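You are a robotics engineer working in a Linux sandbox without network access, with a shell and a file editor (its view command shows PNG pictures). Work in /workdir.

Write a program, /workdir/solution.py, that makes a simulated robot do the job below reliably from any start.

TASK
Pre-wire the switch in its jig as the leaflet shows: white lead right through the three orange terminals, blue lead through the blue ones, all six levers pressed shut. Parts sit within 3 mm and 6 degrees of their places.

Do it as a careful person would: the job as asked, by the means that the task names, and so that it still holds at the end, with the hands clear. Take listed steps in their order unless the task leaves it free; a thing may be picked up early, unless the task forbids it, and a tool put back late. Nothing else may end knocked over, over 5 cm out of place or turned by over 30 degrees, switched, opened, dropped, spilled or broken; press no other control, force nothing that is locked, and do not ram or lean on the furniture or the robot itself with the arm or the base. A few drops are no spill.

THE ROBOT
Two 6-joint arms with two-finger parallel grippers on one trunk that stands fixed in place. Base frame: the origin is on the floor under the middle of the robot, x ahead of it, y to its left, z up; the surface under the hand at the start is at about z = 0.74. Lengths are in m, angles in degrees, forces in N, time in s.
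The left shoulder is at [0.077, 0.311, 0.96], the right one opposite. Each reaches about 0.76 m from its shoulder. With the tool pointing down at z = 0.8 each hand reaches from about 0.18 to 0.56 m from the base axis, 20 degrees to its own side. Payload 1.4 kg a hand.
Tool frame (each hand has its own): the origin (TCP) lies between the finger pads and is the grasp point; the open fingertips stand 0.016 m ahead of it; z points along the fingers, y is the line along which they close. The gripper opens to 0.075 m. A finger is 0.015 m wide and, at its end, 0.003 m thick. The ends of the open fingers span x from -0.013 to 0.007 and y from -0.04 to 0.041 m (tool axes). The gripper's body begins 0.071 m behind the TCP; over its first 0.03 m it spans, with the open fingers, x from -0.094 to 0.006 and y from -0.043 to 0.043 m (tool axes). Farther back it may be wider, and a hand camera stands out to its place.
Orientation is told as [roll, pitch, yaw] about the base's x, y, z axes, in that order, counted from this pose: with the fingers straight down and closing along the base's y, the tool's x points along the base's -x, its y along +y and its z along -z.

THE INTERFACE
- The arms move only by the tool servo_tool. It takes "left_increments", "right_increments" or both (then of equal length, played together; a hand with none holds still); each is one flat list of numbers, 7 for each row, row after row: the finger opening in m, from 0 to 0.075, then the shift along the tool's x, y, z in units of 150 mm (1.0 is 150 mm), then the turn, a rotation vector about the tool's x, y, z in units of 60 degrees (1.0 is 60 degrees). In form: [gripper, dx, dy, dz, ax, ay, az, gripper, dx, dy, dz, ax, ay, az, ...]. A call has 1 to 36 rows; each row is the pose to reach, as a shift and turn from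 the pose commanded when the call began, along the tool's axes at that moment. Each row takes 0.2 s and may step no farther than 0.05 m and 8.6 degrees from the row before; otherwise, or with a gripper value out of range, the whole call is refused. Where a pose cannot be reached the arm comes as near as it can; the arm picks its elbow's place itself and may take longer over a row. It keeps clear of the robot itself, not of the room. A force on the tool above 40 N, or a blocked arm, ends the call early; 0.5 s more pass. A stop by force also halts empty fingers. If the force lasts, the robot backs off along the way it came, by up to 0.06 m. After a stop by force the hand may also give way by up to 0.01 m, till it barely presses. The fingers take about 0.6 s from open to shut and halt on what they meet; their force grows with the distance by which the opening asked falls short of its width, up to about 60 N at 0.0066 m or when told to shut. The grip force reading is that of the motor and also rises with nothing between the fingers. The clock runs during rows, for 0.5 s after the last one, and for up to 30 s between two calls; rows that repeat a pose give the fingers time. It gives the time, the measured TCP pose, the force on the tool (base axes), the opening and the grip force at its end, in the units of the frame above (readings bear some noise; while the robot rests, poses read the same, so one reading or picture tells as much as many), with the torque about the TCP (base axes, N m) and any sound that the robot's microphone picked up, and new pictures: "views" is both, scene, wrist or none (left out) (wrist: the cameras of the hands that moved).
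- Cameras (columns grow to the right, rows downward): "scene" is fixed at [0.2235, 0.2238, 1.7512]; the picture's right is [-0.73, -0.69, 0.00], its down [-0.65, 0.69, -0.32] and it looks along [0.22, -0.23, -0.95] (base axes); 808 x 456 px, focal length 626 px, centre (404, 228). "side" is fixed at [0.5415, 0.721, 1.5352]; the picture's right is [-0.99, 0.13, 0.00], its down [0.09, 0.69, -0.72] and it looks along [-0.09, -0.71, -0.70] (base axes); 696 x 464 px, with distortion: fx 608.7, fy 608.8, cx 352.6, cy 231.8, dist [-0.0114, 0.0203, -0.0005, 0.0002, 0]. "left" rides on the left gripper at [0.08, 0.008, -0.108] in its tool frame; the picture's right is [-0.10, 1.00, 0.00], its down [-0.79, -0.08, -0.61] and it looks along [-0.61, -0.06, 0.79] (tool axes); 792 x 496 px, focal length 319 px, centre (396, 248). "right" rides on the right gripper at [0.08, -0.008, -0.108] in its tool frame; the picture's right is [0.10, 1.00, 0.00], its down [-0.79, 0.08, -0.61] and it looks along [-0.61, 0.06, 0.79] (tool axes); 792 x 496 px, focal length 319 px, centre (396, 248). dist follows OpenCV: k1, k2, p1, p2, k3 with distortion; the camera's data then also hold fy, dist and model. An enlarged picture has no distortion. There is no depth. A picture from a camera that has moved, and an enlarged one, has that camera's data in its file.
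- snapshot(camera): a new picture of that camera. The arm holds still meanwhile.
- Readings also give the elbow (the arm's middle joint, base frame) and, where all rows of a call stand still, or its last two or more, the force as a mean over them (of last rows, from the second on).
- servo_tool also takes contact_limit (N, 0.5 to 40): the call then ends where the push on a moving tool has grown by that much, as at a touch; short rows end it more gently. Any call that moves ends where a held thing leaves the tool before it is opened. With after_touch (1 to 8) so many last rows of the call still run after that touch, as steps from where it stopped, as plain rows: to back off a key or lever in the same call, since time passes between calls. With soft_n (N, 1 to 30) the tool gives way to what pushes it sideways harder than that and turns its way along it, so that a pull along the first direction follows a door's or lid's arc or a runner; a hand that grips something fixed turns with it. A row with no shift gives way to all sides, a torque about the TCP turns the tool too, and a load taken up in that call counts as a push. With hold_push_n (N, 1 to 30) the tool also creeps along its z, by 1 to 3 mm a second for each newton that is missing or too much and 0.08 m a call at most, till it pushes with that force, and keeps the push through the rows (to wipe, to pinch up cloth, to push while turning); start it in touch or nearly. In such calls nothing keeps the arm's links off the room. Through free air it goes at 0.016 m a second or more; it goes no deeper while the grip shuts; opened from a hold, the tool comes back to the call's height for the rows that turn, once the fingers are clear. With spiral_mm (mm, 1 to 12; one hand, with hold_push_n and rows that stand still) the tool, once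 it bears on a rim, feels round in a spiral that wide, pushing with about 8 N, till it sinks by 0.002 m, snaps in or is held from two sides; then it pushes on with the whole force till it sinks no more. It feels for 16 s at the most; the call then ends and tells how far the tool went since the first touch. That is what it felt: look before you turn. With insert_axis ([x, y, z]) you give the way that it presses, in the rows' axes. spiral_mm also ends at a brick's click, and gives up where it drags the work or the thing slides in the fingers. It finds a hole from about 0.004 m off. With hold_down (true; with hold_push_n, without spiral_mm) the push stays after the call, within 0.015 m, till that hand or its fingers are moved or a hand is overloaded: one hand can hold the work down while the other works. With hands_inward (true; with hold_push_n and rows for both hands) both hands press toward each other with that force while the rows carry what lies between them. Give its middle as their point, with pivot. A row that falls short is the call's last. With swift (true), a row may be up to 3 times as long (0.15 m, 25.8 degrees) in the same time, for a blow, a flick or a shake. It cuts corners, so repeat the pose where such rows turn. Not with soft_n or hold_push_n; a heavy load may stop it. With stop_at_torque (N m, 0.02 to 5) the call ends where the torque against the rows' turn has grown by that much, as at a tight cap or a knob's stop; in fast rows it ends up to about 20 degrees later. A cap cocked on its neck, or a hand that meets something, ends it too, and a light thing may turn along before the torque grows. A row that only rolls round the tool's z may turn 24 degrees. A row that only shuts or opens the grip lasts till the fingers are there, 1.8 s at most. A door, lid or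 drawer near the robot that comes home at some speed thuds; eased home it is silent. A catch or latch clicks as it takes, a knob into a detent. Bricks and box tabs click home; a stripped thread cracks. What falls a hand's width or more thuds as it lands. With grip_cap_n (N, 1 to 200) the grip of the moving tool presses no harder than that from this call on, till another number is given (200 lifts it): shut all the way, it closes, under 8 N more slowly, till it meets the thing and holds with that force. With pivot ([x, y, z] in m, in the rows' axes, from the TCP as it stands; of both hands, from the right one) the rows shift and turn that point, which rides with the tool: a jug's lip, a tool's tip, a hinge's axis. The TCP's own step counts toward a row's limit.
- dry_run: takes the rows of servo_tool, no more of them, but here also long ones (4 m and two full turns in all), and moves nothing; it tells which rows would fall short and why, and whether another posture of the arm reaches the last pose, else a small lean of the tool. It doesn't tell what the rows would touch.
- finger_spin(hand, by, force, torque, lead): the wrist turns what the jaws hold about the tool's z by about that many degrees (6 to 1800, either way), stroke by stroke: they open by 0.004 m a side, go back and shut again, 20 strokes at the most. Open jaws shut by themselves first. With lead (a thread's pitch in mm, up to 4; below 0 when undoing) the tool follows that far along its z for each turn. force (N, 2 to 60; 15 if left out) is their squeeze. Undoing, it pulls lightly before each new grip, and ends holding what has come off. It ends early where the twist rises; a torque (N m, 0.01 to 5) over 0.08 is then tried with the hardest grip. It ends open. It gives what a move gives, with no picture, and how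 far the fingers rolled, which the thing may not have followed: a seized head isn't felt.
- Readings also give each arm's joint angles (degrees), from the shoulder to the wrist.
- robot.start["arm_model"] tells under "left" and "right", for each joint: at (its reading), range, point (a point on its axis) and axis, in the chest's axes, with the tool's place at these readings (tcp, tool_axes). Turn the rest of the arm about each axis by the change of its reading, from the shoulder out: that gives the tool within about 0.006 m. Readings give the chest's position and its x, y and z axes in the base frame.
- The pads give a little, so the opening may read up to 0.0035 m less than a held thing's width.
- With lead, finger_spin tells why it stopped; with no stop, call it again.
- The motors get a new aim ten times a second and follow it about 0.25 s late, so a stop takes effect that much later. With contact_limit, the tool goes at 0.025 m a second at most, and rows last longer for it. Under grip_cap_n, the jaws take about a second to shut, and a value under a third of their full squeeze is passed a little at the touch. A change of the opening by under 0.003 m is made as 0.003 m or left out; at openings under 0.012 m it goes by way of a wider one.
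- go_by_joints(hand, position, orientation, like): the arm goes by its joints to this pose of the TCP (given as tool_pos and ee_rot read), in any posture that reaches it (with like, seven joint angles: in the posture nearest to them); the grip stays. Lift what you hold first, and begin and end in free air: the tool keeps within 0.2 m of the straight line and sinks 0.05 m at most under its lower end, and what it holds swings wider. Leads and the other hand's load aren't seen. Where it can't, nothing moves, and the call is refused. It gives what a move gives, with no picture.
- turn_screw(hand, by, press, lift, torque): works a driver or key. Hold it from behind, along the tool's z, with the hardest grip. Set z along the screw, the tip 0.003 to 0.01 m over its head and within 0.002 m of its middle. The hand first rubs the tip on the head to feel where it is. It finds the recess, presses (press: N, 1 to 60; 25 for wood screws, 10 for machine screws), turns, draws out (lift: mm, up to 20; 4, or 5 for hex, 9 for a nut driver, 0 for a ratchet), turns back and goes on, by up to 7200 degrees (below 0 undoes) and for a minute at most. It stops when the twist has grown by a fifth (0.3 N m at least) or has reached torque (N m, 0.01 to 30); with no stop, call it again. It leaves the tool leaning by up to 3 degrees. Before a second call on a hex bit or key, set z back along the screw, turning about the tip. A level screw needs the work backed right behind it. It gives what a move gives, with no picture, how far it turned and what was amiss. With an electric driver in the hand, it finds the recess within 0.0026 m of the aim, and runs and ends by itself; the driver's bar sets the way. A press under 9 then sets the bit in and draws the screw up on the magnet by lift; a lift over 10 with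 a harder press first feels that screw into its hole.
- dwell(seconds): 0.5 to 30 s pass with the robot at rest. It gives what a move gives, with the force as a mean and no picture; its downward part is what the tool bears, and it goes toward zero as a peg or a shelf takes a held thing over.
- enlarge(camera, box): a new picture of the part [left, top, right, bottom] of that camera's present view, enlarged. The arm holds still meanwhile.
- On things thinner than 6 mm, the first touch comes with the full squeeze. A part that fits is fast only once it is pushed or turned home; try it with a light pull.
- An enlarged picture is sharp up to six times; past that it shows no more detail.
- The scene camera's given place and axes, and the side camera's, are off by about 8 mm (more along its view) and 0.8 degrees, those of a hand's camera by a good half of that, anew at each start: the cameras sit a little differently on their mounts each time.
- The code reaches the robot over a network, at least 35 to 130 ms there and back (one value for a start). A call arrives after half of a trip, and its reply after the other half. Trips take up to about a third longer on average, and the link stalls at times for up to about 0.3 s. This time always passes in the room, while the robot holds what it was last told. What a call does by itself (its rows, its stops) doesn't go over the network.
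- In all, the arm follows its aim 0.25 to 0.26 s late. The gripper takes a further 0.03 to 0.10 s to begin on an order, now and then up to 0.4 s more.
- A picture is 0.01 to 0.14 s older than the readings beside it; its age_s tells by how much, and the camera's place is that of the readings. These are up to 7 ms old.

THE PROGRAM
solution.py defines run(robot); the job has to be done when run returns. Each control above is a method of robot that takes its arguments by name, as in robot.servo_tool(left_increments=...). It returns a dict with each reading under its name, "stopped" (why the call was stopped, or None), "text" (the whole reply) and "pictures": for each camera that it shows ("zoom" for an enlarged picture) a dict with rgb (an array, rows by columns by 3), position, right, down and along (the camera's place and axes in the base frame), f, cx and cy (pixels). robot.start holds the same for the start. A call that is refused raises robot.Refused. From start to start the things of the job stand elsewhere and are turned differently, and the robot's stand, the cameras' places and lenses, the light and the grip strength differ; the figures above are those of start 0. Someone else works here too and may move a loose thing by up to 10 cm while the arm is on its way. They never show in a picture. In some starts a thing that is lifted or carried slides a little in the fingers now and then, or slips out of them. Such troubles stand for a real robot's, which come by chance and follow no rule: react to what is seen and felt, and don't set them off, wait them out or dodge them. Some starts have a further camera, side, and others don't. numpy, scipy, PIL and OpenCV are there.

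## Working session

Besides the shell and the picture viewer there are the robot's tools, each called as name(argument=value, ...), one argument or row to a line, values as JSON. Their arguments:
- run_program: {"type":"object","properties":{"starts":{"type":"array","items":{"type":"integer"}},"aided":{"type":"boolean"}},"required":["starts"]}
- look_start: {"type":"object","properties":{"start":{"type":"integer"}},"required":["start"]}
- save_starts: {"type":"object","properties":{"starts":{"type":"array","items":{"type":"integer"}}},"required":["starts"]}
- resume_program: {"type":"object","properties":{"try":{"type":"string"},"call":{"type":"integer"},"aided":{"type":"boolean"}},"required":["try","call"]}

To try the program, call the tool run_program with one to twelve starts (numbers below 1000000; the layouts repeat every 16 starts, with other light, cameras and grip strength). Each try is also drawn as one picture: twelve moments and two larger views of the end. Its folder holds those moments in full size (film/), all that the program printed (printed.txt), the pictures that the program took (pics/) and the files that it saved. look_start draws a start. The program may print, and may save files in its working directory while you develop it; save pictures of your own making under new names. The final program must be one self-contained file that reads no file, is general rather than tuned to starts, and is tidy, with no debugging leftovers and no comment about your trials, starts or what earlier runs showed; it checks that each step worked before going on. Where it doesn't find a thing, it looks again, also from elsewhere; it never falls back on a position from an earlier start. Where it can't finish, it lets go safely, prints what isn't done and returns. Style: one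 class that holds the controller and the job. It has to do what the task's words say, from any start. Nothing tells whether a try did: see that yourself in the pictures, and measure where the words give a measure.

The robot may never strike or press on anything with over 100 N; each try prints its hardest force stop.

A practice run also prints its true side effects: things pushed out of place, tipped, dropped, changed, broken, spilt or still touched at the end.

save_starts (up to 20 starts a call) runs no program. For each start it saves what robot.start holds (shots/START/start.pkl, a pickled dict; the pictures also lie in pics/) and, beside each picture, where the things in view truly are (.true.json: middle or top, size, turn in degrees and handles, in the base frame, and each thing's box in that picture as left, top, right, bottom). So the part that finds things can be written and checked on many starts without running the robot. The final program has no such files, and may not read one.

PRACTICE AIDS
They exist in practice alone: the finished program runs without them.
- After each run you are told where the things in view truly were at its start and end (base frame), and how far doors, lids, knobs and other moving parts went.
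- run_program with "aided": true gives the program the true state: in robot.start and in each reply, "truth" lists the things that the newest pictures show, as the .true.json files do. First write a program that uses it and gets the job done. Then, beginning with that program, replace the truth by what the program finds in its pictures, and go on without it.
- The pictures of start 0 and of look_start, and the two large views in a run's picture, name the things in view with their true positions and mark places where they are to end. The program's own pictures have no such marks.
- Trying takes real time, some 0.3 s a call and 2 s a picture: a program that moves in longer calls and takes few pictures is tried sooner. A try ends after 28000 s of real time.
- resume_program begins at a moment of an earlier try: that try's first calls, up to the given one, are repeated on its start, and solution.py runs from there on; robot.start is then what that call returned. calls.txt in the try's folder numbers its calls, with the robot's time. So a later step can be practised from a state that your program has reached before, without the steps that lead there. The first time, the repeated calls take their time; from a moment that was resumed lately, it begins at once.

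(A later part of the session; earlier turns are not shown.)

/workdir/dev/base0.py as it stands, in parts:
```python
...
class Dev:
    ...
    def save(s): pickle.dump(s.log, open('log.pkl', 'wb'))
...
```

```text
truly, at the end (base frame, m): lever-terminal switch middle [0.526, -0.049, 0.772], turned -90.0 degrees; white bridge lead middle [0.537, -0.08, 0.781], turned -90.0 degrees; blue bridge lead middle [0.514, -0.08, 0.781], turned -91.0 degrees; grey bell push module middle [0.47, 0.34, 0.757], turned -90.0 degrees; white socket module middle [0.47, 0.285, 0.757], turned -90.0 degrees; white face plate middle [0.49, 0.655, 0.757], turned -90.0 degrees; cream switch module middle [0.47, 0.23, 0.757], turned -90.0 degrees; red pigtail middle [0.561, 0.334, 0.788], turned -90.0 degrees; first blue terminal lever middle [0.512, -0.069, 0.787], turned to 0.0 degrees (shut 0.0, open 60.0); brown pigtail middle [0.562, 0.302, 0.788], turned -90.0 degrees; second blue terminal lever middle [0.512, -0.049, 0.787], turned to 0.0 degrees (shut 0.0, open 60.0); first orange terminal lever middle [0.539, -0.069, 0.787], turned to -0.0 degrees (shut 0.0, open 60.0); third blue terminal lever middle [0.512, -0.03, 0.787], turned to 0.0 degrees (shut 0.0, open 60.0); white pigtail middle [0.562, 0.268, 0.788], turned -90.0 degrees; blue pigtail middle [0.597, 0.333, 0.788], turned -90.0 degrees; second orange terminal lever middle [0.539, -0.049, 0.787], turned to -0.0 degrees (shut 0.0, open 60.0)
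truly, parts that move: first orange terminal lever turns from 0 (shut) to 60 (open) degrees: 60 at the start, 0 to 60 on the way, -0 at the end; second orange terminal lever turns from 0 (shut) to 60 (open) degrees: 60 at the start, 0 to 60 on the way, -0 at the end; third orange terminal lever turns from 0 (shut) to 60 (open) degrees: 60 at the start, 0 to 60 on the way, -0 at the end; third blue terminal lever turns from 0 (shut) to 60 (open) degrees: 60 at the start, 0 to 60 on the way, 0 at the end; second blue terminal lever turns from 0 (shut) to 60 (open) degrees: 60 at the start, 0 to 60 on the way, 0 at the end; first blue terminal lever turns from 0 (shut) to 60 (open) degrees: 60 at the start, 0 to 60 on the way, 0 at the end

start 598: the program ran to its end; ended at 492 s after 276 calls; force stops 0; side effects: none; picture: runs/075_start598/film.png
truly, at the start (base frame, m): lever-terminal switch middle [0.567, 0.193, 0.754], turned 163.0 degrees; white bridge lead middle [0.502, -0.19, 0.765], turned -90.0 degrees; blue bridge lead middle [0.458, -0.19, 0.765], turned -90.0 degrees; grey bell push module middle [0.47, 0.39, 0.757], turned -90.0 degrees; white socket module middle [0.47, 0.335, 0.757], turned -90.0 degrees; cream switch module middle [0.47, 0.28, 0.757], turned -90.0 degrees; red pigtail middle [0.561, 0.384, 0.788], turned -90.0 degrees; brown pigtail middle [0.562, 0.353, 0.788], turned -90.0 degrees; white pigtail middle [0.562, 0.318, 0.788], turned -90.0 degrees; blue pigtail middle [0.597, 0.384, 0.788], turned -90.0 degrees; green pigtail middle [0.597, 0.35, 0.788], turned -90.0 degrees; black pigtail middle [0.598, 0.318, 0.788], turned -90.0 degrees; yellow pigtail middle [0.598, 0.286, 0.788], turned -90.0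 degrees; white face plate middle [0.49, 0.705, 0.757], turned -90.0 degrees; first blue terminal lever middle [0.552, 0.207, 0.776], turned to 60.0 degrees (shut 0.0, open 60.0); first orange terminal lever middle [0.546, 0.19, 0.776], turned to 60.0 degrees (shut 0.0, open 60.0)
truly, at the end (base frame, m): lever-terminal switch middle [0.525, 0.001, 0.772], turned -91.0 degrees; white bridge lead middle [0.535, -0.03, 0.781], turned -92.0 degrees; blue bridge lead middle [0.513, -0.03, 0.781], turned -92.0 degrees; grey bell push module middle [0.47, 0.39, 0.757], turned -90.0 degrees; white socket module middle [0.47, 0.335, 0.757], turned -90.0 degrees; cream switch module middle [0.47, 0.28, 0.757], turned -90.0 degrees; red pigtail middle [0.561, 0.384, 0.788], turned -90.0 degrees; brown pigtail middle [0.562, 0.353, 0.788], turned -90.0 degrees; white pigtail middle [0.562, 0.318, 0.788], turned -90.0 degrees; blue pigtail middle [0.597, 0.384, 0.788], turned -90.0 degrees; green pigtail middle [0.597, 0.35, 0.788], turned -90.0 degrees; white face plate middle [0.49, 0.705, 0.757], turned -90.0 degrees; first blue terminal lever middle [0.511, -0.019, 0.787], turned to 0.0 degrees (shut 0.0, open 60.0); black pigtail middle [0.598, 0.318, 0.788], turned -90.0 degrees; second blue terminal lever middle [0.511, 0.001, 0.787], turned to 0.0 degrees (shut 0.0, open 60.0); yellow pigtail middle [0.598, 0.286, 0.788], turned -90.0 degrees
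truly, parts that move: first blue terminal lever turns from 0 (shut) to 60 (open) degrees: 60 at the start, 0 to 60 on the way, 0 at the end; first orange terminal lever turns from 0 (shut) to 60 (open) degrees: 60 at the start, 0 to 60 on the way, -0 at the end; second orange terminal lever turns from 0 (shut) to 60 (open) degrees: 60 at the start, 0 to 60 on the way, -0 at the end; third orange terminal lever turns from 0 (shut) to 60 (open) degrees: 60 at the start, 0 to 60 on the way, 0 at the end; second blue terminal lever turns from 0 (shut) to 60 (open) degrees: 60 at the start, 0 to 60 on the way, 0 at the end; third blue terminal lever turns from 0 (shut) to 60 (open) degrees: 60 at the start, 0 to 60 on the way, 0 at the end
```

```bash
cd /workdir && cmp solution.py /tmp/final_v10.py && echo same && wc -l solution.py && ls runs | tail -15 && for s in 578 585 598; do echo "== $s"; cat runs/075_start$s/printed.txt; done
```

```text
same
1452 solution.py
074_start573
074_start574
074_start575
075_start578
075_start579
075_start580
075_start582
075_start583
075_start584
075_start585
075_start589
075_start591
075_start598
075_start600
075_start601
== 578
== 585
Mishap: the switch lies badly in the fingers
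== 598
```

View /workdir/runs/075_start578/film.png

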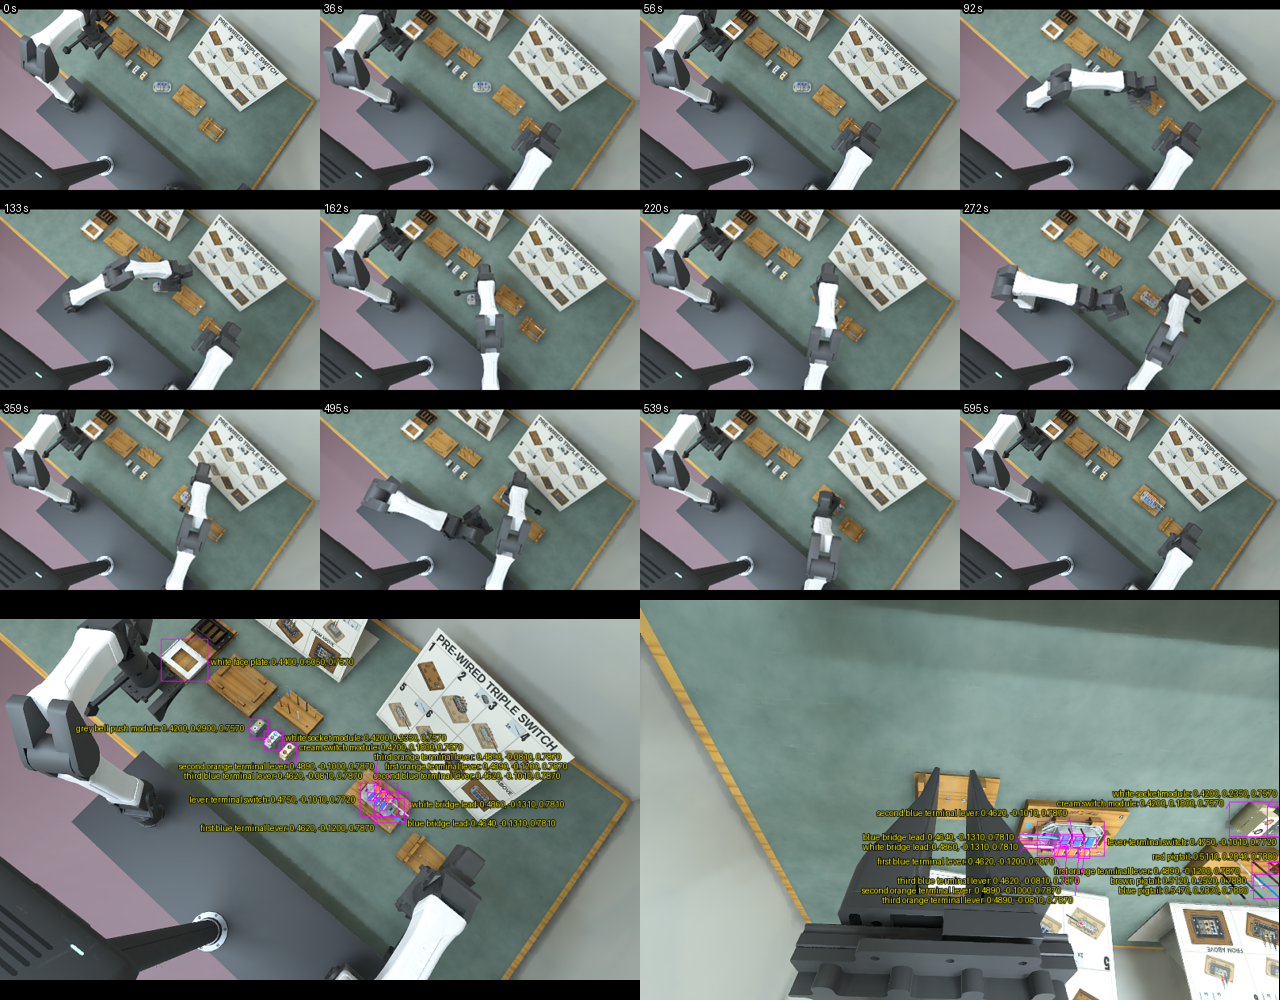

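View /workdir/runs/075_start585/film.png

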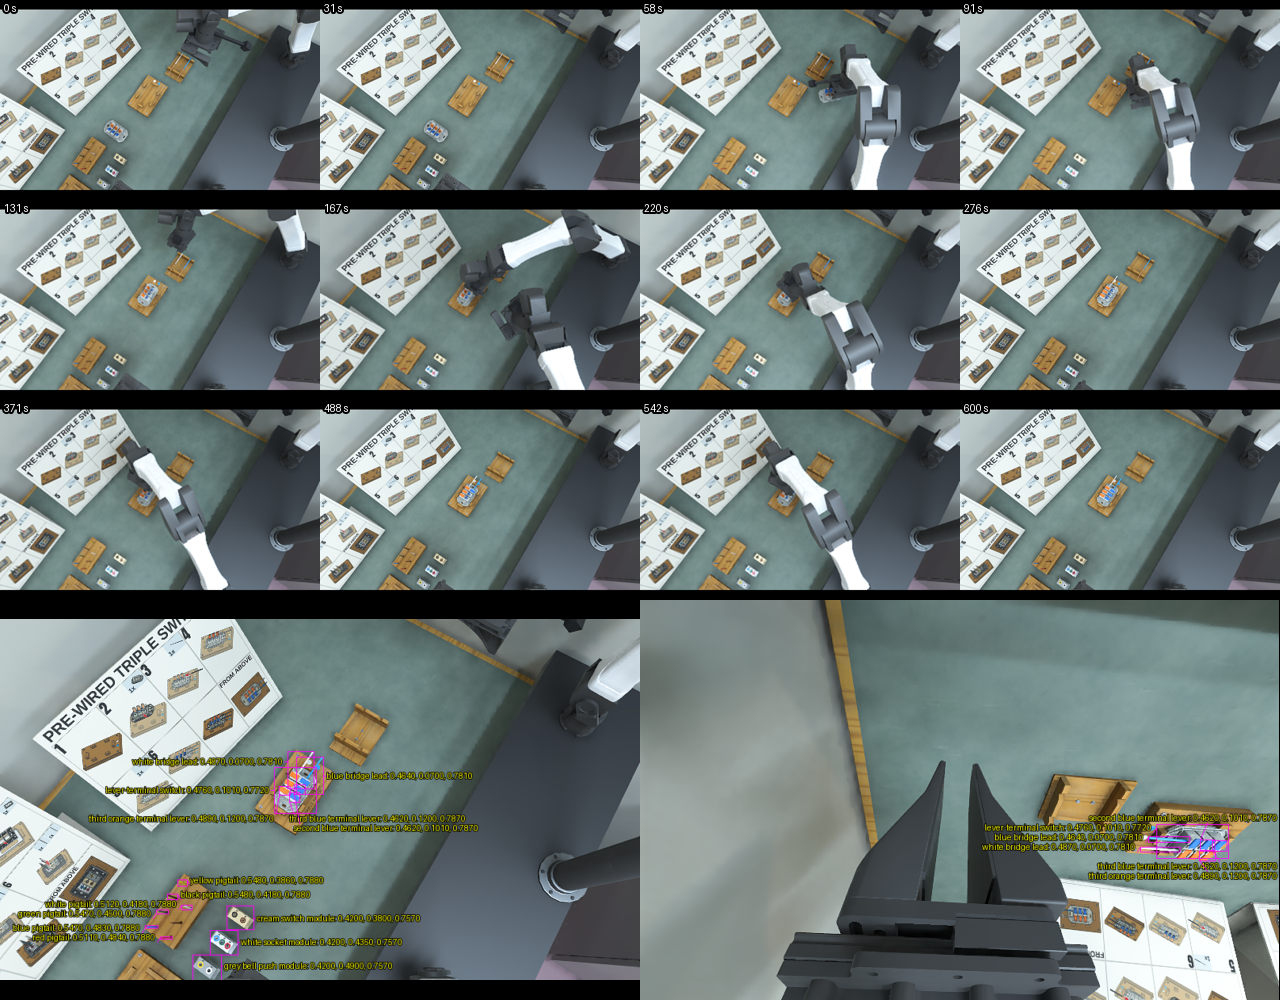

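```bash
cd /workdir && for s in 578 585 600; do echo "== $s"; wc -l runs/075_start$s/calls.txt; awk '{print $0}' runs/075_start$s/calls.txt | head -3; done; ls runs/075_start585 runs/075_start585/film; for d in runs/07[2-5]_start*; do if [ -s $d/printed.txt ]; then echo "$d: $(cat $d/printed.txt | tr '\n' '|')"; fi; done; grep -n "Mishap\|print(" solution.py | head -40
```

```text
== 578
339 runs/075_start578/calls.txt
1 2.2 s servo_tool
2 3.0 s go_by_joints
3 6.5 s servo_tool
== 585
339 runs/075_start585/calls.txt
1 3.3 s servo_tool
2 4.1 s go_by_joints
3 4.9 s go_by_joints
== 600
220 runs/075_start600/calls.txt
1 3.1 s servo_tool
2 3.9 s go_by_joints
3 4.7 s go_by_joints
runs/075_start585:
calls.txt
film
film.png
pics
printed.txt
solution.py

runs/075_start585/film:
00_0s.png
01_31s.png
02_58s.png
03_91s.png
04_131s.png
05_167s.png
06_220s.png
07_276s.png
08_371s.png
09_488s.png
10_542s.png
11_600s.png
runs/072_start521: Mishap: the switch lies badly in the fingers|
runs/074_start569: Mishap: the switch lies badly in the fingers|
runs/074_start574: Mishap: stopped in row 7 (right hand): the held thing left the tool; the commanded pose is now the measured one|Mishap: stopped in row 7 (right hand): the held thing left the tool; the commanded pose is now the measured one|
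runs/074_start575: Mishap: stopped in row 7 (right hand): the held thing left the tool; the commanded pose is now the measured one|
runs/075_start585: Mishap: the switch lies badly in the fingers|
506:class Mishap(Exception):
757:                raise Mishap(trouble)
835:            raise Mishap(f'the {hand} hand cannot reach where it has to go')
977:        raise Mishap(f'the {name} is nowhere to be seen')
1102:            raise Mishap(f'the {name} is out of reach')
1109:            raise Mishap(f'the {name} lies badly in the fingers')
1115:        return Mishap(f'the {name} {words}')
1160:            raise Mishap(f'the {name} has slipped out')
1189:            raise Mishap(f'the {name} is not where it was put')
1279:        raise Mishap(f'the {name} lead does not come in line')
1296:            raise Mishap(f'a shut lever bars the way of the {name} lead')
1308:            raise Mishap(f'the {name} lead cannot be seen in the hand')
1319:        raise Mishap(f'the {name} lead keeps catching')
1337:            raise Mishap('the levers are out of reach')
1362:            raise Mishap('the switch is not where it was')
1368:                    raise Mishap(f'the {name} lead is not where it was')
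1430:        except (Mishap, self.robot.Refused) as mishap:
1431:            print('Mishap:', mishap)
1448:            print('Not done:', words)
```

```bash
cd /workdir && sed -n 1262,1452p solution.py; for s in 578 585 600; do echo "== $s"; ls runs/075_start$s/pics | grep png | wc -l; awk '{print $4}' runs/075_start$s/calls.txt | sort | uniq -c; done
```

```text
        """Measures the hand against the jig with its own camera, and the lead from the side with the other's."""
        self.measure(self.look(hand, 'jig'), 'jig')
        mouth, bearing = carry(self.where('switch'), home[:3, 3]), heading(self.where('switch')) / DEG
        sweep = self.line(hand, [self.feeding(name, home, depth) for depth in (-30, STROKE + 20)], 0.03)
        for point in viewpoints:
            if point is None or self.face(OTHER[hand], mouth, bearing + point[0], point[1], 0.3, sweep):
                view = self.look(OTHER[hand], 'jig', name, margin=0.01)
                if all([self.measure(view, thing) for thing in ('jig', 'switch', name)]):
                    return True
        return False

    def line_up(self, name, hand, home, aim):
        """Brings the lead's tip before the first mouth."""
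        for attempt in range(6):
            self.stroke(hand, self.feeding(name, home, -26, *aim), self.feeding(name, home, -2.5, *aim))
            if self.watch(name, hand, home) and norm(self.tip(name)[1:] - aim) < 0.9 + 0.2 * attempt:
                return
        raise Mishap(f'the {name} lead does not come in line')

    def feed(self, name, hand, home, aim):
        """Pushes the lead on, terminal by terminal. Where it catches, draws it back a little and returns False."""
        for depth in (12, 30, 46, 62):
            if depth > self.tip(name)[0] + 4:
                self.move(hand, self.feeding(name, home, depth, *aim), 0.005, False)
                self.loosen(name, sigmas(1, .5, .5, 0, 1, 1))
                self.loosen('switch', sigmas(1, .3, .3, .3, .3, .3))
                self.watch(name, hand, home, [None] if depth > 30 else [None, *VIEWPOINTS])
                if not self.inside(name, min(depth - 5, THROUGH + 1)):
                    self.move(hand, self.feeding(name, home, self.tip(name)[0] - 11, *aim), 0.005, False)
                    return False
        return True

    def thread(self, name):
        if self.clamped(name):
            raise Mishap(f'a shut lever bars the way of the {name} lead')
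        plan = self.route(name)
        hand, begun = plan.hand, plan.final and self.frames[name].parent == 'switch'
        self.pick(name, hand, plan.grasp)
        if not begun:
            self.lift(name, hand)
        if not plan.final:
            return self.put(name, hand, plan.goals)
        home = inv(self.where('switch')) @ self.choose(name, hand, self.places(name))
        if not begun:
            self.travel(hand, self.feeding(name, home, -30, above=22))
        if not (self.watch(name, hand, home, VIEWPOINTS) or begun):
            raise Mishap(f'the {name} lead cannot be seen in the hand')
        home = inv(self.where('switch')) @ self.choose(name, hand, self.places(name), CRAMPED)
        for aim in AIMS:
            if not self.inside(name, ENTERED):
                self.line_up(name, hand, home, aim)
            if self.feed(name, hand, home, aim):
                self.release(name, hand)
                view = self.look(OTHER[hand], 'jig', name, margin=0.005)
                for thing in ('jig', 'switch', name):
                    self.measure(view, thing)
                return
        raise Mishap(f'the {name} lead keeps catching')

    # ------------------------------------------------------------ the levers

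    def pinch(self, lever, lean, turned=0, away=0):
        """The tool's pose that holds the lever by its edges, turned so many degrees toward shut, or so many mm away."""
        point = on_lever(*lever, LEVER_OPEN - turned, (0, 14.7, 0)) + away * np.array([0, -.5, .87])
        return self.where('switch') @ fingertips(point, 90, lean - lever[0] * turned) @ pose(TIP - PINCH)

    def plan_levers(self, side):
        """The hand, its first lean and its turn (degrees) that best take this side's levers past their dead centre."""
        options = []
        for hand, least, turn in product(HANDS, range(4, 32, 2), (40, 38, 36)):
            lean = least + turn * (side > 0)
            poses = [self.pinch((side, x), lean, turned) for x in BLOCKS[::2] for turned in (0, turn)]
            cost = (40 - turn) / 3 + (max(least + turn - 50, 0) / 8) ** 2
            options.append((cost + max(self.strain(hand, T) for T in poses), hand, lean, turn))
        if min(options)[0] == np.inf:
            raise Mishap('the levers are out of reach')
        return min(options)[1:]

    def read_levers(self, view):
        """Notes of each lever whether the view shows it open or shut, where it tells."""
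        eye, T, others = view.T[:3, 3], self.where('switch'), self.others('switch')
        for lever in LEVERS:
            blade, paint = box((-3, 0, 3), np.arange(6, 17), [0]), ORANGE if lever[0] > 0 else BLUE
            points = carry(T, np.vstack([on_lever(*lever, angle, blade) for angle in (0, LEVER_OPEN)]) * MM)
            shapes = [switch_model(tuple({**self.levers, lever: angle}.values())) for angle in (0, LEVER_OPEN)]
            if_shut, if_open = (cast([(shape, T), *others], eye, points)[1] == paint for shape in shapes)
            rgb = sample(view, project(view, points)[None])[0]
            hues, shown = np.diff(np.log(rgb + 4)), paint_odds(view, rgb)[:, paint] > 0.5
            if (if_shut & if_open).any():
                shown |= norm(hues - np.median(hues[if_shut & if_open], 0), axis=1) < 0.25
            votes = (shown == if_shut)[if_shut != if_open]
            if len(votes) > 5 and not 0.5 < votes.mean() < 0.75:
                self.levers[lever] = 0 if votes.mean() > 0.5 else LEVER_OPEN

    def review(self, hand):
        """Looks at the switch in its jig, at its levers and at the leads in it."""
        view = self.look(hand, 'jig', margin=0.02)
        self.measure(view, 'jig')
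        self.loosen('switch', sigmas(1, 1, .2, .2, .2, 1))
        if not self.measure(view, 'switch', least=0.5):
            raise Mishap('the switch is not where it was')
        self.read_levers(view)
        for name in SIDES:
            if self.frames[name].parent == 'switch':
                self.loosen(name, sigmas(1, 0, 0, 0, 0, 0))
                if not self.measure(view, name):
                    raise Mishap(f'the {name} lead is not where it was')

    def take_lever(self, hand, lever, lean):
        """Pinches the lever by its edges, and tells whether it is held."""
        def line_up():
            self.settle(hand, self.pinch(lever, lean, away=35), self.pinch(lever, lean, away=13), 'switch', (1, 2, 2))

        line_up()
        view = self.look(hand, 'jig')
        self.measure(view, 'jig')
        self.measure(view, 'switch')
        line_up()
        self.move(hand, self.pinch(lever, lean), 0.004, False)
        return apart(self.where(hand), self.pinch(lever, lean))[0] < 0.004 and 0.008 < self.grip(hand) < 0.012

    def press(self, hand, lever, lean, turn):
        """Turns the pinched lever, bearing down on it, past its dead centre, from where it snaps shut."""
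        error = inv(self.pinch(lever, lean)) @ self.where(hand)
        arc = self.line(hand, [self.pinch(lever, lean, turned) @ error for turned in np.linspace(0, turn, 25)])
        easing = np.interp(np.linspace(0, turn, len(arc)), (22, 34, 40), (1, .45, .3))
        shares = [.25, .5, .75, 1, 1, *easing, .25, .15, .04, .04]
        force = self.where('switch')[:3, :3] @ (HOLD_DOWN[lever[0]] * np.array([0, -.46 * lever[0], -.89]))
        self.push(hand, arc[:1] * 5 + arc + arc[-1:] * 4, np.outer(shares, force))
        self.levers[lever] = 0

    def shut_levers(self, name):
        side = SIDES[name]
        hand, lean, turn = self.plan_levers(side)
        self.park(OTHER[hand])
        self.fingers(hand, ASTRIDE)
        vantage = self.pinch((side, 0), lean, turned=14, away=50)
        self.travel(hand, vantage)
        self.review(hand)
        for _ in range(5):
            remaining = [(side, x) for x in BLOCKS if self.levers[side, x]]
            if not (remaining and self.seated() and self.threaded(name)):
                return
            held = self.take_lever(hand, remaining[-1], lean)
            if held:
                self.press(hand, remaining[-1], lean, turn)
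            self.fingers(hand, ASTRIDE)
            self.move(hand, self.pinch(remaining[-1], lean, turn * held, 35), free=False)
            self.move(hand, vantage)
            self.review(hand)

    # ------------------------------------------------------------ the whole job

    def undone(self):
        """(words, action) for each step of the leaflet that is not done, in their order."""
        steps = []
        if not (self.known >= {'jig', 'switch'} and self.seated()):
            steps.append(('seat the switch in the jig', self.seat_switch))
        for name, side in SIDES.items():
            if not (self.known >= {'switch', name} and self.threaded(name)):
                steps.append((f'thread the {name} lead', partial(self.thread, name)))
            if any(self.levers[side, x] for x in BLOCKS):
                steps.append((f'shut the levers on the {name} lead', partial(self.shut_levers, name)))
        return steps

    def attempt(self, action):
        try:
            action()
        except (Mishap, self.robot.Refused) as mishap:
            print('Mishap:', mishap)
            return False
        return True

    def work(self):
        """Goes through the leaflet; after each step or mishap it takes stock and goes on from what it finds."""
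        for _ in range(ROUNDS):
            if not any(self.attempt(self.take_stock) for _ in range(4)):
                break
            if not self.undone():
                return
            self.attempt(self.undone()[0][1])
        if not self.attempt(self.clear_hands):
            for hand in HANDS:
                self.attempt(partial(self.fingers, hand, WIDE))
                self.attempt(partial(self.park, hand))
        for words, _ in self.undone():
            print('Not done:', words)


def run(robot):
    Wiring(robot).work()
== 578
147
    130 enlarge
      2 go_by_joints
    194 servo_tool
     13 snapshot
== 585
116
    103 enlarge
      2 go_by_joints
    225 servo_tool
      9 snapshot
== 600
88
     77 enlarge
      2 go_by_joints
    134 servo_tool
      7 snapshot
```

```bash
cd /workdir && for s in 578 585; do echo "== $s"; ls runs/075_start$s/pics | grep png | tr '\n' ' '; echo; awk '$4!="servo_tool"{printf "%s:%s:%s ", $1,$2,substr($4,1,3)}' runs/075_start$s/calls.txt; echo; done
```

```text
== 578
000_left.png 000_right.png 000_scene.png 000_side.png 007_zoom.png 009_zoom.png 010_scene.png 011_zoom.png 012_zoom.png 013_zoom.png 014_zoom.png 015_zoom.png 016_scene.png 017_zoom.png 018_zoom.png 019_zoom.png 021_zoom.png 026_zoom.png 029_zoom.png 032_zoom.png 036_zoom.png 039_zoom.png 040_scene.png 041_zoom.png 042_zoom.png 043_zoom.png 044_zoom.png 047_zoom.png 051_zoom.png 054_scene.png 055_zoom.png 056_zoom.png 057_zoom.png 058_zoom.png 059_zoom.png 060_zoom.png 061_zoom.png 062_zoom.png 064_zoom.png 065_zoom.png 066_zoom.png 067_zoom.png 070_zoom.png 072_zoom.png 075_zoom.png 077_zoom.png 080_zoom.png 083_zoom.png 086_scene.png 090_zoom.png 092_zoom.png 098_zoom.png 102_zoom.png 104_zoom.png 109_zoom.png 111_zoom.png 112_zoom.png 113_zoom.png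 114_scene.png 117_zoom.png 119_zoom.png 126_zoom.png 129_zoom.png 132_zoom.png 136_zoom.png 139_zoom.png 140_zoom.png 141_zoom.png 142_scene.png 145_zoom.png 148_zoom.png 160_zoom.png 162_zoom.png 163_zoom.png 164_zoom.png 165_scene.png 168_zoom.png 170_zoom.png 178_zoom.png 181_zoom.png 184_zoom.png 185_zoom.png 188_zoom.png 189_zoom.png 191_zoom.png 192_zoom.png 194_zoom.png 195_zoom.png 198_zoom.png 199_zoom.png 201_zoom.png 202_zoom.png 206_zoom.png 210_zoom.png 211_zoom.png 212_zoom.png 213_scene.png 216_zoom.png 221_zoom.png 230_zoom.png 236_zoom.png 245_zoom.png 248_zoom.png 259_zoom.png 261_zoom.png 262_zoom.png 263_zoom.png 264_scene.png 267_zoom.png 269_zoom.png 280_zoom.png 282_zoom.png 283_zoom.png 284_zoom.png 285_scene.png 288_zoom.png 290_zoom.png 298_zoom.png 300_zoom.png 303_zoom.png 304_zoom.png 307_zoom.png 308_zoom.png 310_zoom.png 311_zoom.png 313_zoom.png 314_zoom.png 316_zoom.png 317_zoom.png 319_zoom.png 320_zoom.png 325_zoom.png 328_zoom.png 329_zoom.png 330_zoom.png 331_scene.png 334_zoom.png 339_zoom.png 350_zoom.png 353_zoom.png 362_zoom.png 365_zoom.png 373_zoom.png 375_zoom.png 376_zoom.png 377_zoom.png 378_scene.png 
2:3.0:go_ 4:7.3:go_ 6:8.3:enl 8:9.4:enl 9:9.5:sna 10:10.1:enl 11:11.2:enl 12:11.8:enl 13:12.3:enl 14:13.2:enl 15:13.9:sna 16:14.0:enl 17:14.4:enl 18:14.8:enl 20:18.9:enl 23:29.3:enl 25:35.9:enl 27:43.1:enl 30:52.5:enl 32:56.1:enl 33:56.3:sna 34:56.5:enl 35:56.9:enl 36:57.6:enl 37:58.3:enl 39:61.9:enl 42:71.0:enl 44:77.4:sna 45:77.5:enl 46:78.0:enl 47:78.7:enl 48:79.5:enl 49:80.3:enl 50:81.2:enl 51:81.9:enl 52:82.6:enl 53:83.3:enl 54:84.0:enl 55:84.7:enl 56:85.5:enl 58:91.8:enl 60:94.7:enl 62:98.0:enl 64:101.3:enl 66:104.3:enl 69:109.2:enl 71:115.5:sna 74:123.8:enl 76:126.2:enl 81:136.2:enl 84:140.2:enl 86:142.4:enl 90:148.3:enl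 92:153.7:enl 93:153.8:enl 94:154.0:enl 95:154.1:sna 98:159.8:enl 100:162.2:enl 105:172.1:enl 108:179.8:enl 110:182.2:enl 114:188.6:enl 116:193.3:enl 117:193.4:enl 118:193.6:enl 119:193.7:sna 122:202.6:enl 124:205.0:enl 134:231.7:enl 136:238.2:enl 137:238.3:enl 138:238.5:enl 139:238.6:sna 142:244.5:enl 144:246.9:enl 151:267.1:enl 153:272.4:enl 156:276.6:enl 157:276.8:enl 160:281.0:enl 161:281.1:enl 163:283.1:enl 164:283.2:enl 166:285.4:enl 167:285.6:enl 169:287.7:enl 170:287.9:enl 172:290.1:enl 173:290.2:enl 177:295.1:enl 180:305.1:enl 181:305.2:enl 182:305.4:enl 183:305.5:sna 186:311.0:enl 191:319.8:enl 199:337.9:enl 204:346.7:enl 212:364.5:enl 215:369.5:enl 225:391.4:enl 227:395.7:enl 228:396.1:enl 229:396.2:enl 230:396.4:sna 233:405.2:enl 235:407.6:enl 245:433.7:enl 247:440.2:enl 248:440.5:enl 249:440.7:enl 250:440.8:sna 253:447.0:enl 255:449.4:enl 262:469.2:enl 264:475.1:enl 267:479.2:enl 268:479.4:enl 271:483.6:enl 272:483.7:enl 274:485.9:enl 275:486.1:enl 277:488.3:enl 278:488.5:enl 280:490.7:enl 281:490.9:enl 283:492.9:enl 284:493.0:enl 288:497.9:enl 291:508.3:enl 292:508.6:enl 293:508.7:enl 294:508.8:sna 297:514.1:enl 302:522.9:enl 312:544.7:enl 315:549.6:enl 323:567.7:enl 326:572.8:enl 334:590.4:enl 336:594.6:enl 337:594.9:enl 338:595.0:enl 339:595.1:sna 
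== 585
000_left.png 000_right.png 000_scene.png 000_side.png 006_zoom.png 008_zoom.png 009_scene.png 010_zoom.png 011_zoom.png 012_zoom.png 013_zoom.png 016_zoom.png 020_zoom.png 022_zoom.png 023_zoom.png 024_zoom.png 026_scene.png 030_zoom.png 032_zoom.png 039_zoom.png 044_zoom.png 046_zoom.png 054_zoom.png 057_zoom.png 058_zoom.png 059_zoom.png 060_scene.png 064_zoom.png 066_zoom.png 073_zoom.png 077_zoom.png 079_zoom.png 087_zoom.png 089_zoom.png 090_zoom.png 091_zoom.png 092_scene.png 096_zoom.png 098_zoom.png 105_zoom.png 108_zoom.png 111_zoom.png 112_zoom.png 114_zoom.png 115_zoom.png 118_zoom.png 119_zoom.png 121_zoom.png 122_zoom.png 124_zoom.png 125_zoom.png 130_zoom.png 134_zoom.png 135_zoom.png 136_zoom.png 137_scene.png 140_zoom.png 146_zoom.png 156_zoom.png 162_zoom.png 173_zoom.png 176_zoom.png 188_zoom.png 190_zoom.png 191_zoom.png 192_zoom.png 193_scene.png 196_zoom.png 198_zoom.png 205_zoom.png 207_zoom.png 210_zoom.png 211_zoom.png 215_zoom.png 216_zoom.png 218_zoom.png 219_zoom.png 221_zoom.png 222_zoom.png 224_zoom.png 225_zoom.png 227_zoom.png 228_zoom.png 232_zoom.png 236_zoom.png 237_zoom.png 238_zoom.png 239_scene.png 242_zoom.png 250_zoom.png 267_zoom.png 273_zoom.png 282_zoom.png 285_zoom.png 294_zoom.png 297_zoom.png 306_zoom.png 309_zoom.png 317_zoom.png 320_zoom.png 321_zoom.png 322_zoom.png 323_scene.png 326_zoom.png 329_zoom.png 338_zoom.png 341_zoom.png 349_zoom.png 353_zoom.png 361_zoom.png 367_zoom.png 377_zoom.png 379_zoom.png 380_zoom.png 381_zoom.png 382_scene.png 
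2:4.1:go_ 3:4.9:go_ 5:6.0:enl 7:7.1:enl 8:7.3:sna 9:7.9:enl 10:9.1:enl 11:10.0:enl 12:10.7:enl 14:16.9:enl 17:26.2:enl 19:30.8:enl 20:31.1:enl 21:31.2:enl 22:31.4:sna 25:36.9:enl 27:39.6:enl 32:49.5:enl 36:60.0:enl 38:62.3:enl 44:72.5:enl 46:78.8:enl 47:79.0:enl 48:79.2:enl 49:79.3:sna 52:85.9:enl 54:88.4:enl 59:98.4:enl 62:106.1:enl 64:108.3:enl 70:118.5:enl 72:123.7:enl 73:123.9:enl 74:124.0:enl 75:124.2:sna 78:131.2:enl 80:133.7:enl 86:144.0:enl 88:148.2:enl 91:152.4:enl 92:152.6:enl 94:154.9:enl 95:155.0:enl 97:157.3:enl 98:157.4:enl 100:159.7:enl 101:159.8:enl 103:162.2:enl 104:162.4:enl 108:167.2:enl 111:176.5:enl 112:176.7:enl 113:176.8:enl 114:177.0:sna 117:184.3:enl 122:193.2:enl 130:211.7:enl 135:220.4:enl 145:242.8:enl 148:247.5:enl 158:270.1:enl 160:275.4:enl 161:275.6:enl 162:275.7:enl 163:275.8:sna 166:281.9:enl 168:284.3:enl 174:294.9:enl 176:299.1:enl 179:303.4:enl 180:303.5:enl 183:307.9:enl 184:308.0:enl 186:310.1:enl 187:310.2:enl 189:312.5:enl 190:312.7:enl 192:315.0:enl 193:315.1:enl 195:317.4:enl 196:317.6:enl 200:322.2:enl 203:331.5:enl 204:331.7:enl 205:331.9:enl 206:332.0:sna 209:338.6:enl 216:351.5:enl 232:385.7:enl 237:394.7:enl 245:413.1:enl 248:418.0:enl 256:435.8:enl 259:440.8:enl 267:459.1:enl 270:464.0:enl 278:481.8:enl 280:487.1:enl 281:487.3:enl 282:487.4:enl 283:487.6:sna 286:494.1:enl 289:498.9:enl 297:517.0:enl 300:521.7:enl 308:539.5:enl 311:544.6:enl 319:563.0:enl 324:572.0:enl 334:594.1:enl 336:599.5:enl 337:599.7:enl 338:599.8:enl 339:599.9:sna 
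```

```bash
cd /workdir && python3 - <<'E'
from PIL import Image, ImageDraw
def sheet(s, ids, out):
    W,H=420,300
    im=Image.new('RGB',(W*4,H*((len(ids)+3)//4)))
    for k,i in enumerate(ids):
        p=Image.open(f'runs/075_start{s}/pics/{i:03d}_zoom.png').convert('RGB'); p.thumbnail((W,H))
        ImageDraw.Draw(p).text((4,4),str(i),fill=(255,255,0))
        im.paste(p,((k%4)*W,(k//4)*H))
    im.save(out)
sheet(585,[242,267,282,294,306,317,326,338,349,361,377,379],'/tmp/lev585.png')
E
```

```text
(no output)
```

View /tmp/lev585.png

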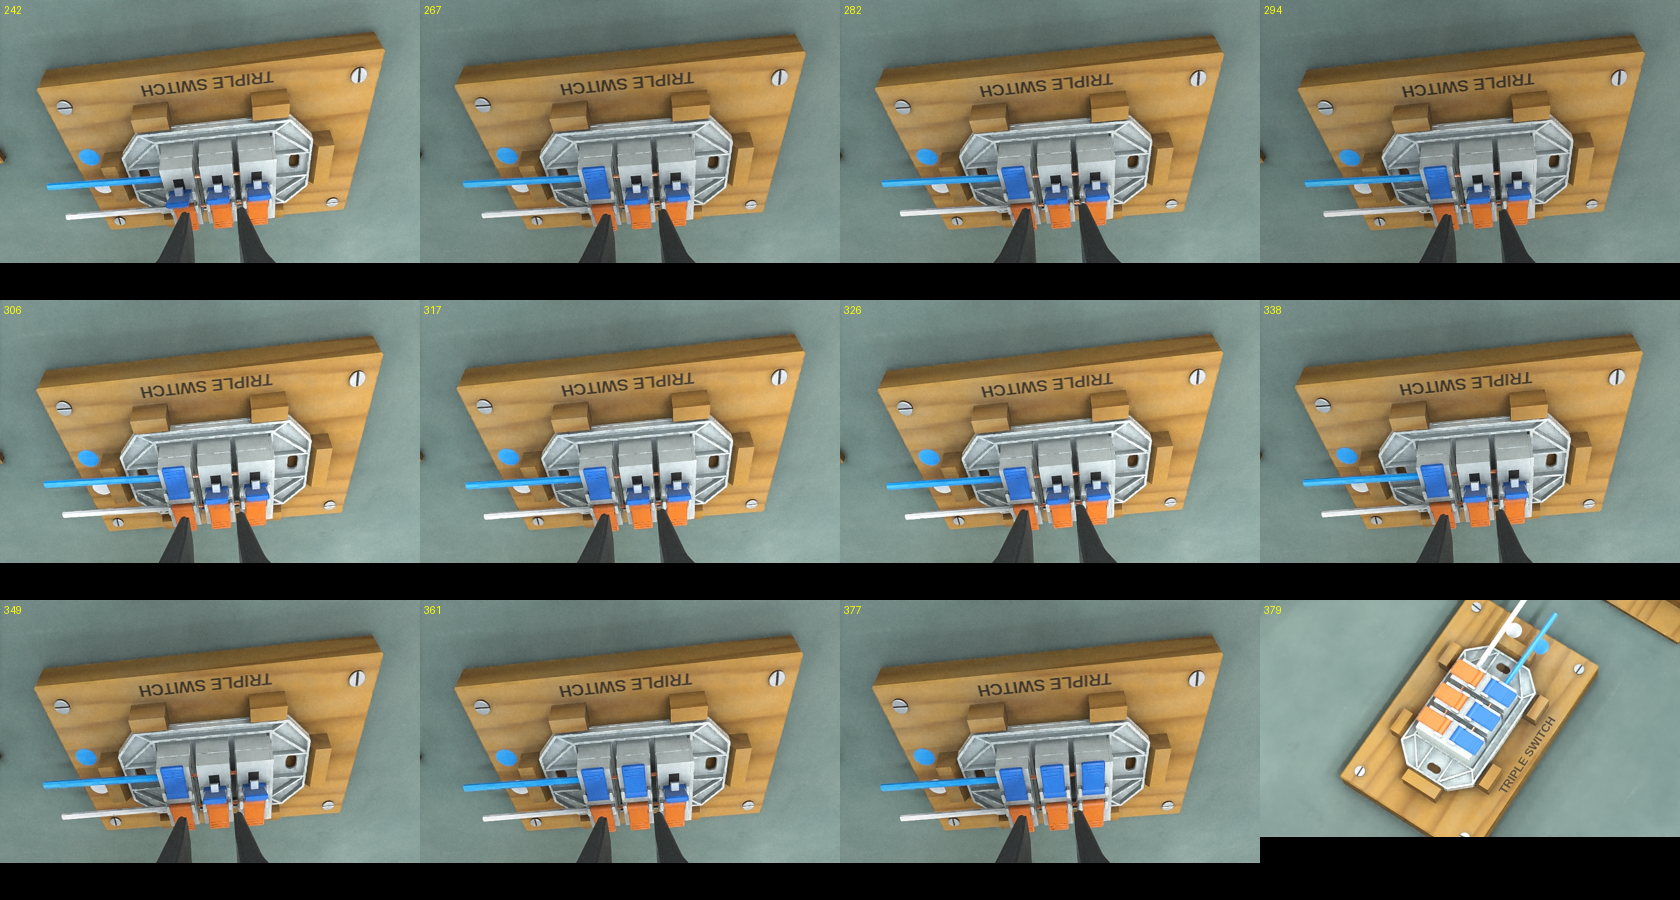

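```bash
cd /workdir && cmp solution.py /tmp/final_v10.py && echo "solution unchanged" && python3 - <<'E'
import glob, filecmp
n=0
for d in sorted(glob.glob('runs/07[3-5]_start*')):
    same=filecmp.cmp(d+'/solution.py','solution.py',False)
    rows=[l.split() for l in open(d+'/calls.txt')]
    segs=[[]]
    for r in rows:
        if r[3]=='snapshot': segs.append([])
        else: segs[-1].append(r[3][0])
    out=[]
    for s in segs:
        t=''.join(s)
        runs=[len(x) for x in t.split('e') if x]
        long=[x for x in runs if x>=7]
        out.append(f"{t.count('e')}e/{len(long)}")
    n+=same
    print(d[5:], same, rows[-1][1], ' '.join(out))
print(n)
E
```

```text
solution unchanged
073_start560 True 452.4 2e/0 10e/0 9e/0 9e/0 22e/0 10e/3 20e/0 10e/3 0e/0
073_start561 True 424.9 2e/0 5e/0 11e/0 15e/0 9e/0 20e/0 10e/3 20e/0 10e/3 0e/0
073_start562 True 416.0 2e/0 10e/0 9e/0 9e/0 22e/0 10e/3 20e/0 10e/3 0e/0
073_start563 True 430.8 2e/0 9e/0 9e/1 24e/0 12e/3 22e/0 10e/4 0e/0
073_start564 True 387.9 2e/0 10e/0 9e/0 22e/0 10e/3 20e/0 10e/3 0e/0
073_start565 True 459.2 2e/0 9e/0 9e/0 9e/0 20e/0 10e/3 22e/0 10e/4 0e/0
073_start566 True 446.0 2e/0 10e/0 9e/1 9e/0 22e/0 10e/3 20e/0 10e/3 0e/0
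073_start567 True 445.9 2e/0 9e/0 9e/0 9e/0 22e/0 10e/3 20e/0 10e/3 0e/0
074_start568 True 438.3 2e/0 10e/0 9e/1 20e/0 10e/3 24e/0 12e/4 0e/0
074_start569 True 427.1 2e/0 9e/0 9e/0 9e/0 22e/0 10e/3 20e/0 10e/4 0e/0
074_start570 True 383.5 2e/0 9e/0 9e/0 22e/0 10e/3 20e/0 10e/3 0e/0
074_start571 True 399.9 2e/0 10e/0 9e/0 20e/0 10e/3 22e/0 10e/3 0e/0
074_start572 True 427.9 2e/0 9e/0 9e/0 9e/0 20e/0 10e/3 18e/0 12e/4 0e/0
074_start573 True 384.1 2e/0 10e/0 9e/0 20e/0 10e/3 22e/0 10e/3 0e/0
074_start574 True 625.9 2e/0 9e/0 9e/0 3e/0 5e/0 3e/0 5e/0 9e/1 22e/0 10e/3 22e/0 14e/5 0e/0
074_start575 True 549.0 2e/0 9e/0 2e/1 5e/0 9e/1 22e/0 10e/3 22e/0 14e/7 0e/0
075_start578 True 595.1 2e/0 5e/0 9e/0 6e/0 18e/0 9e/0 9e/0 6e/1 20e/0 10e/3 6e/1 20e/0 10e/3 0e/0
075_start579 True 436.2 2e/0 9e/0 9e/1 24e/0 10e/3 22e/0 12e/3 0e/0
075_start580 True 395.8 2e/0 9e/0 9e/0 20e/0 10e/3 20e/0 10e/3 0e/0
075_start582 True 422.2 2e/0 9e/0 9e/0 9e/1 20e/0 10e/3 18e/0 10e/3 0e/0
075_start583 True 447.0 2e/0 10e/0 9e/0 9e/0 18e/0 10e/3 18e/0 10e/3 0e/0
075_start584 True 408.2 2e/0 9e/0 9e/0 22e/0 10e/3 20e/0 10e/3 0e/0
075_start585 True 599.9 2e/0 9e/0 9e/0 9e/0 18e/0 10e/3 20e/0 14e/5 12e/4 0e/0
075_start589 True 443.2 2e/0 10e/0 9e/1 24e/0 10e/3 24e/0 12e/4 0e/0
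075_start591 True 400.7 2e/0 10e/0 9e/1 20e/0 10e/3 18e/0 12e/3 0e/0
075_start598 True 492.4 2e/0 10e/0 9e/1 9e/1 20e/0 10e/3 18e/0 10e/3 0e/0
075_start600 True 375.3 2e/0 10e/0 9e/0 18e/0 10e/3 18e/0 10e/3 0e/0
075_start601 True 371.3 2e/0 9e/0 9e/1 20e/0 10e/3 20e/0 10e/3 0e/0
28
```

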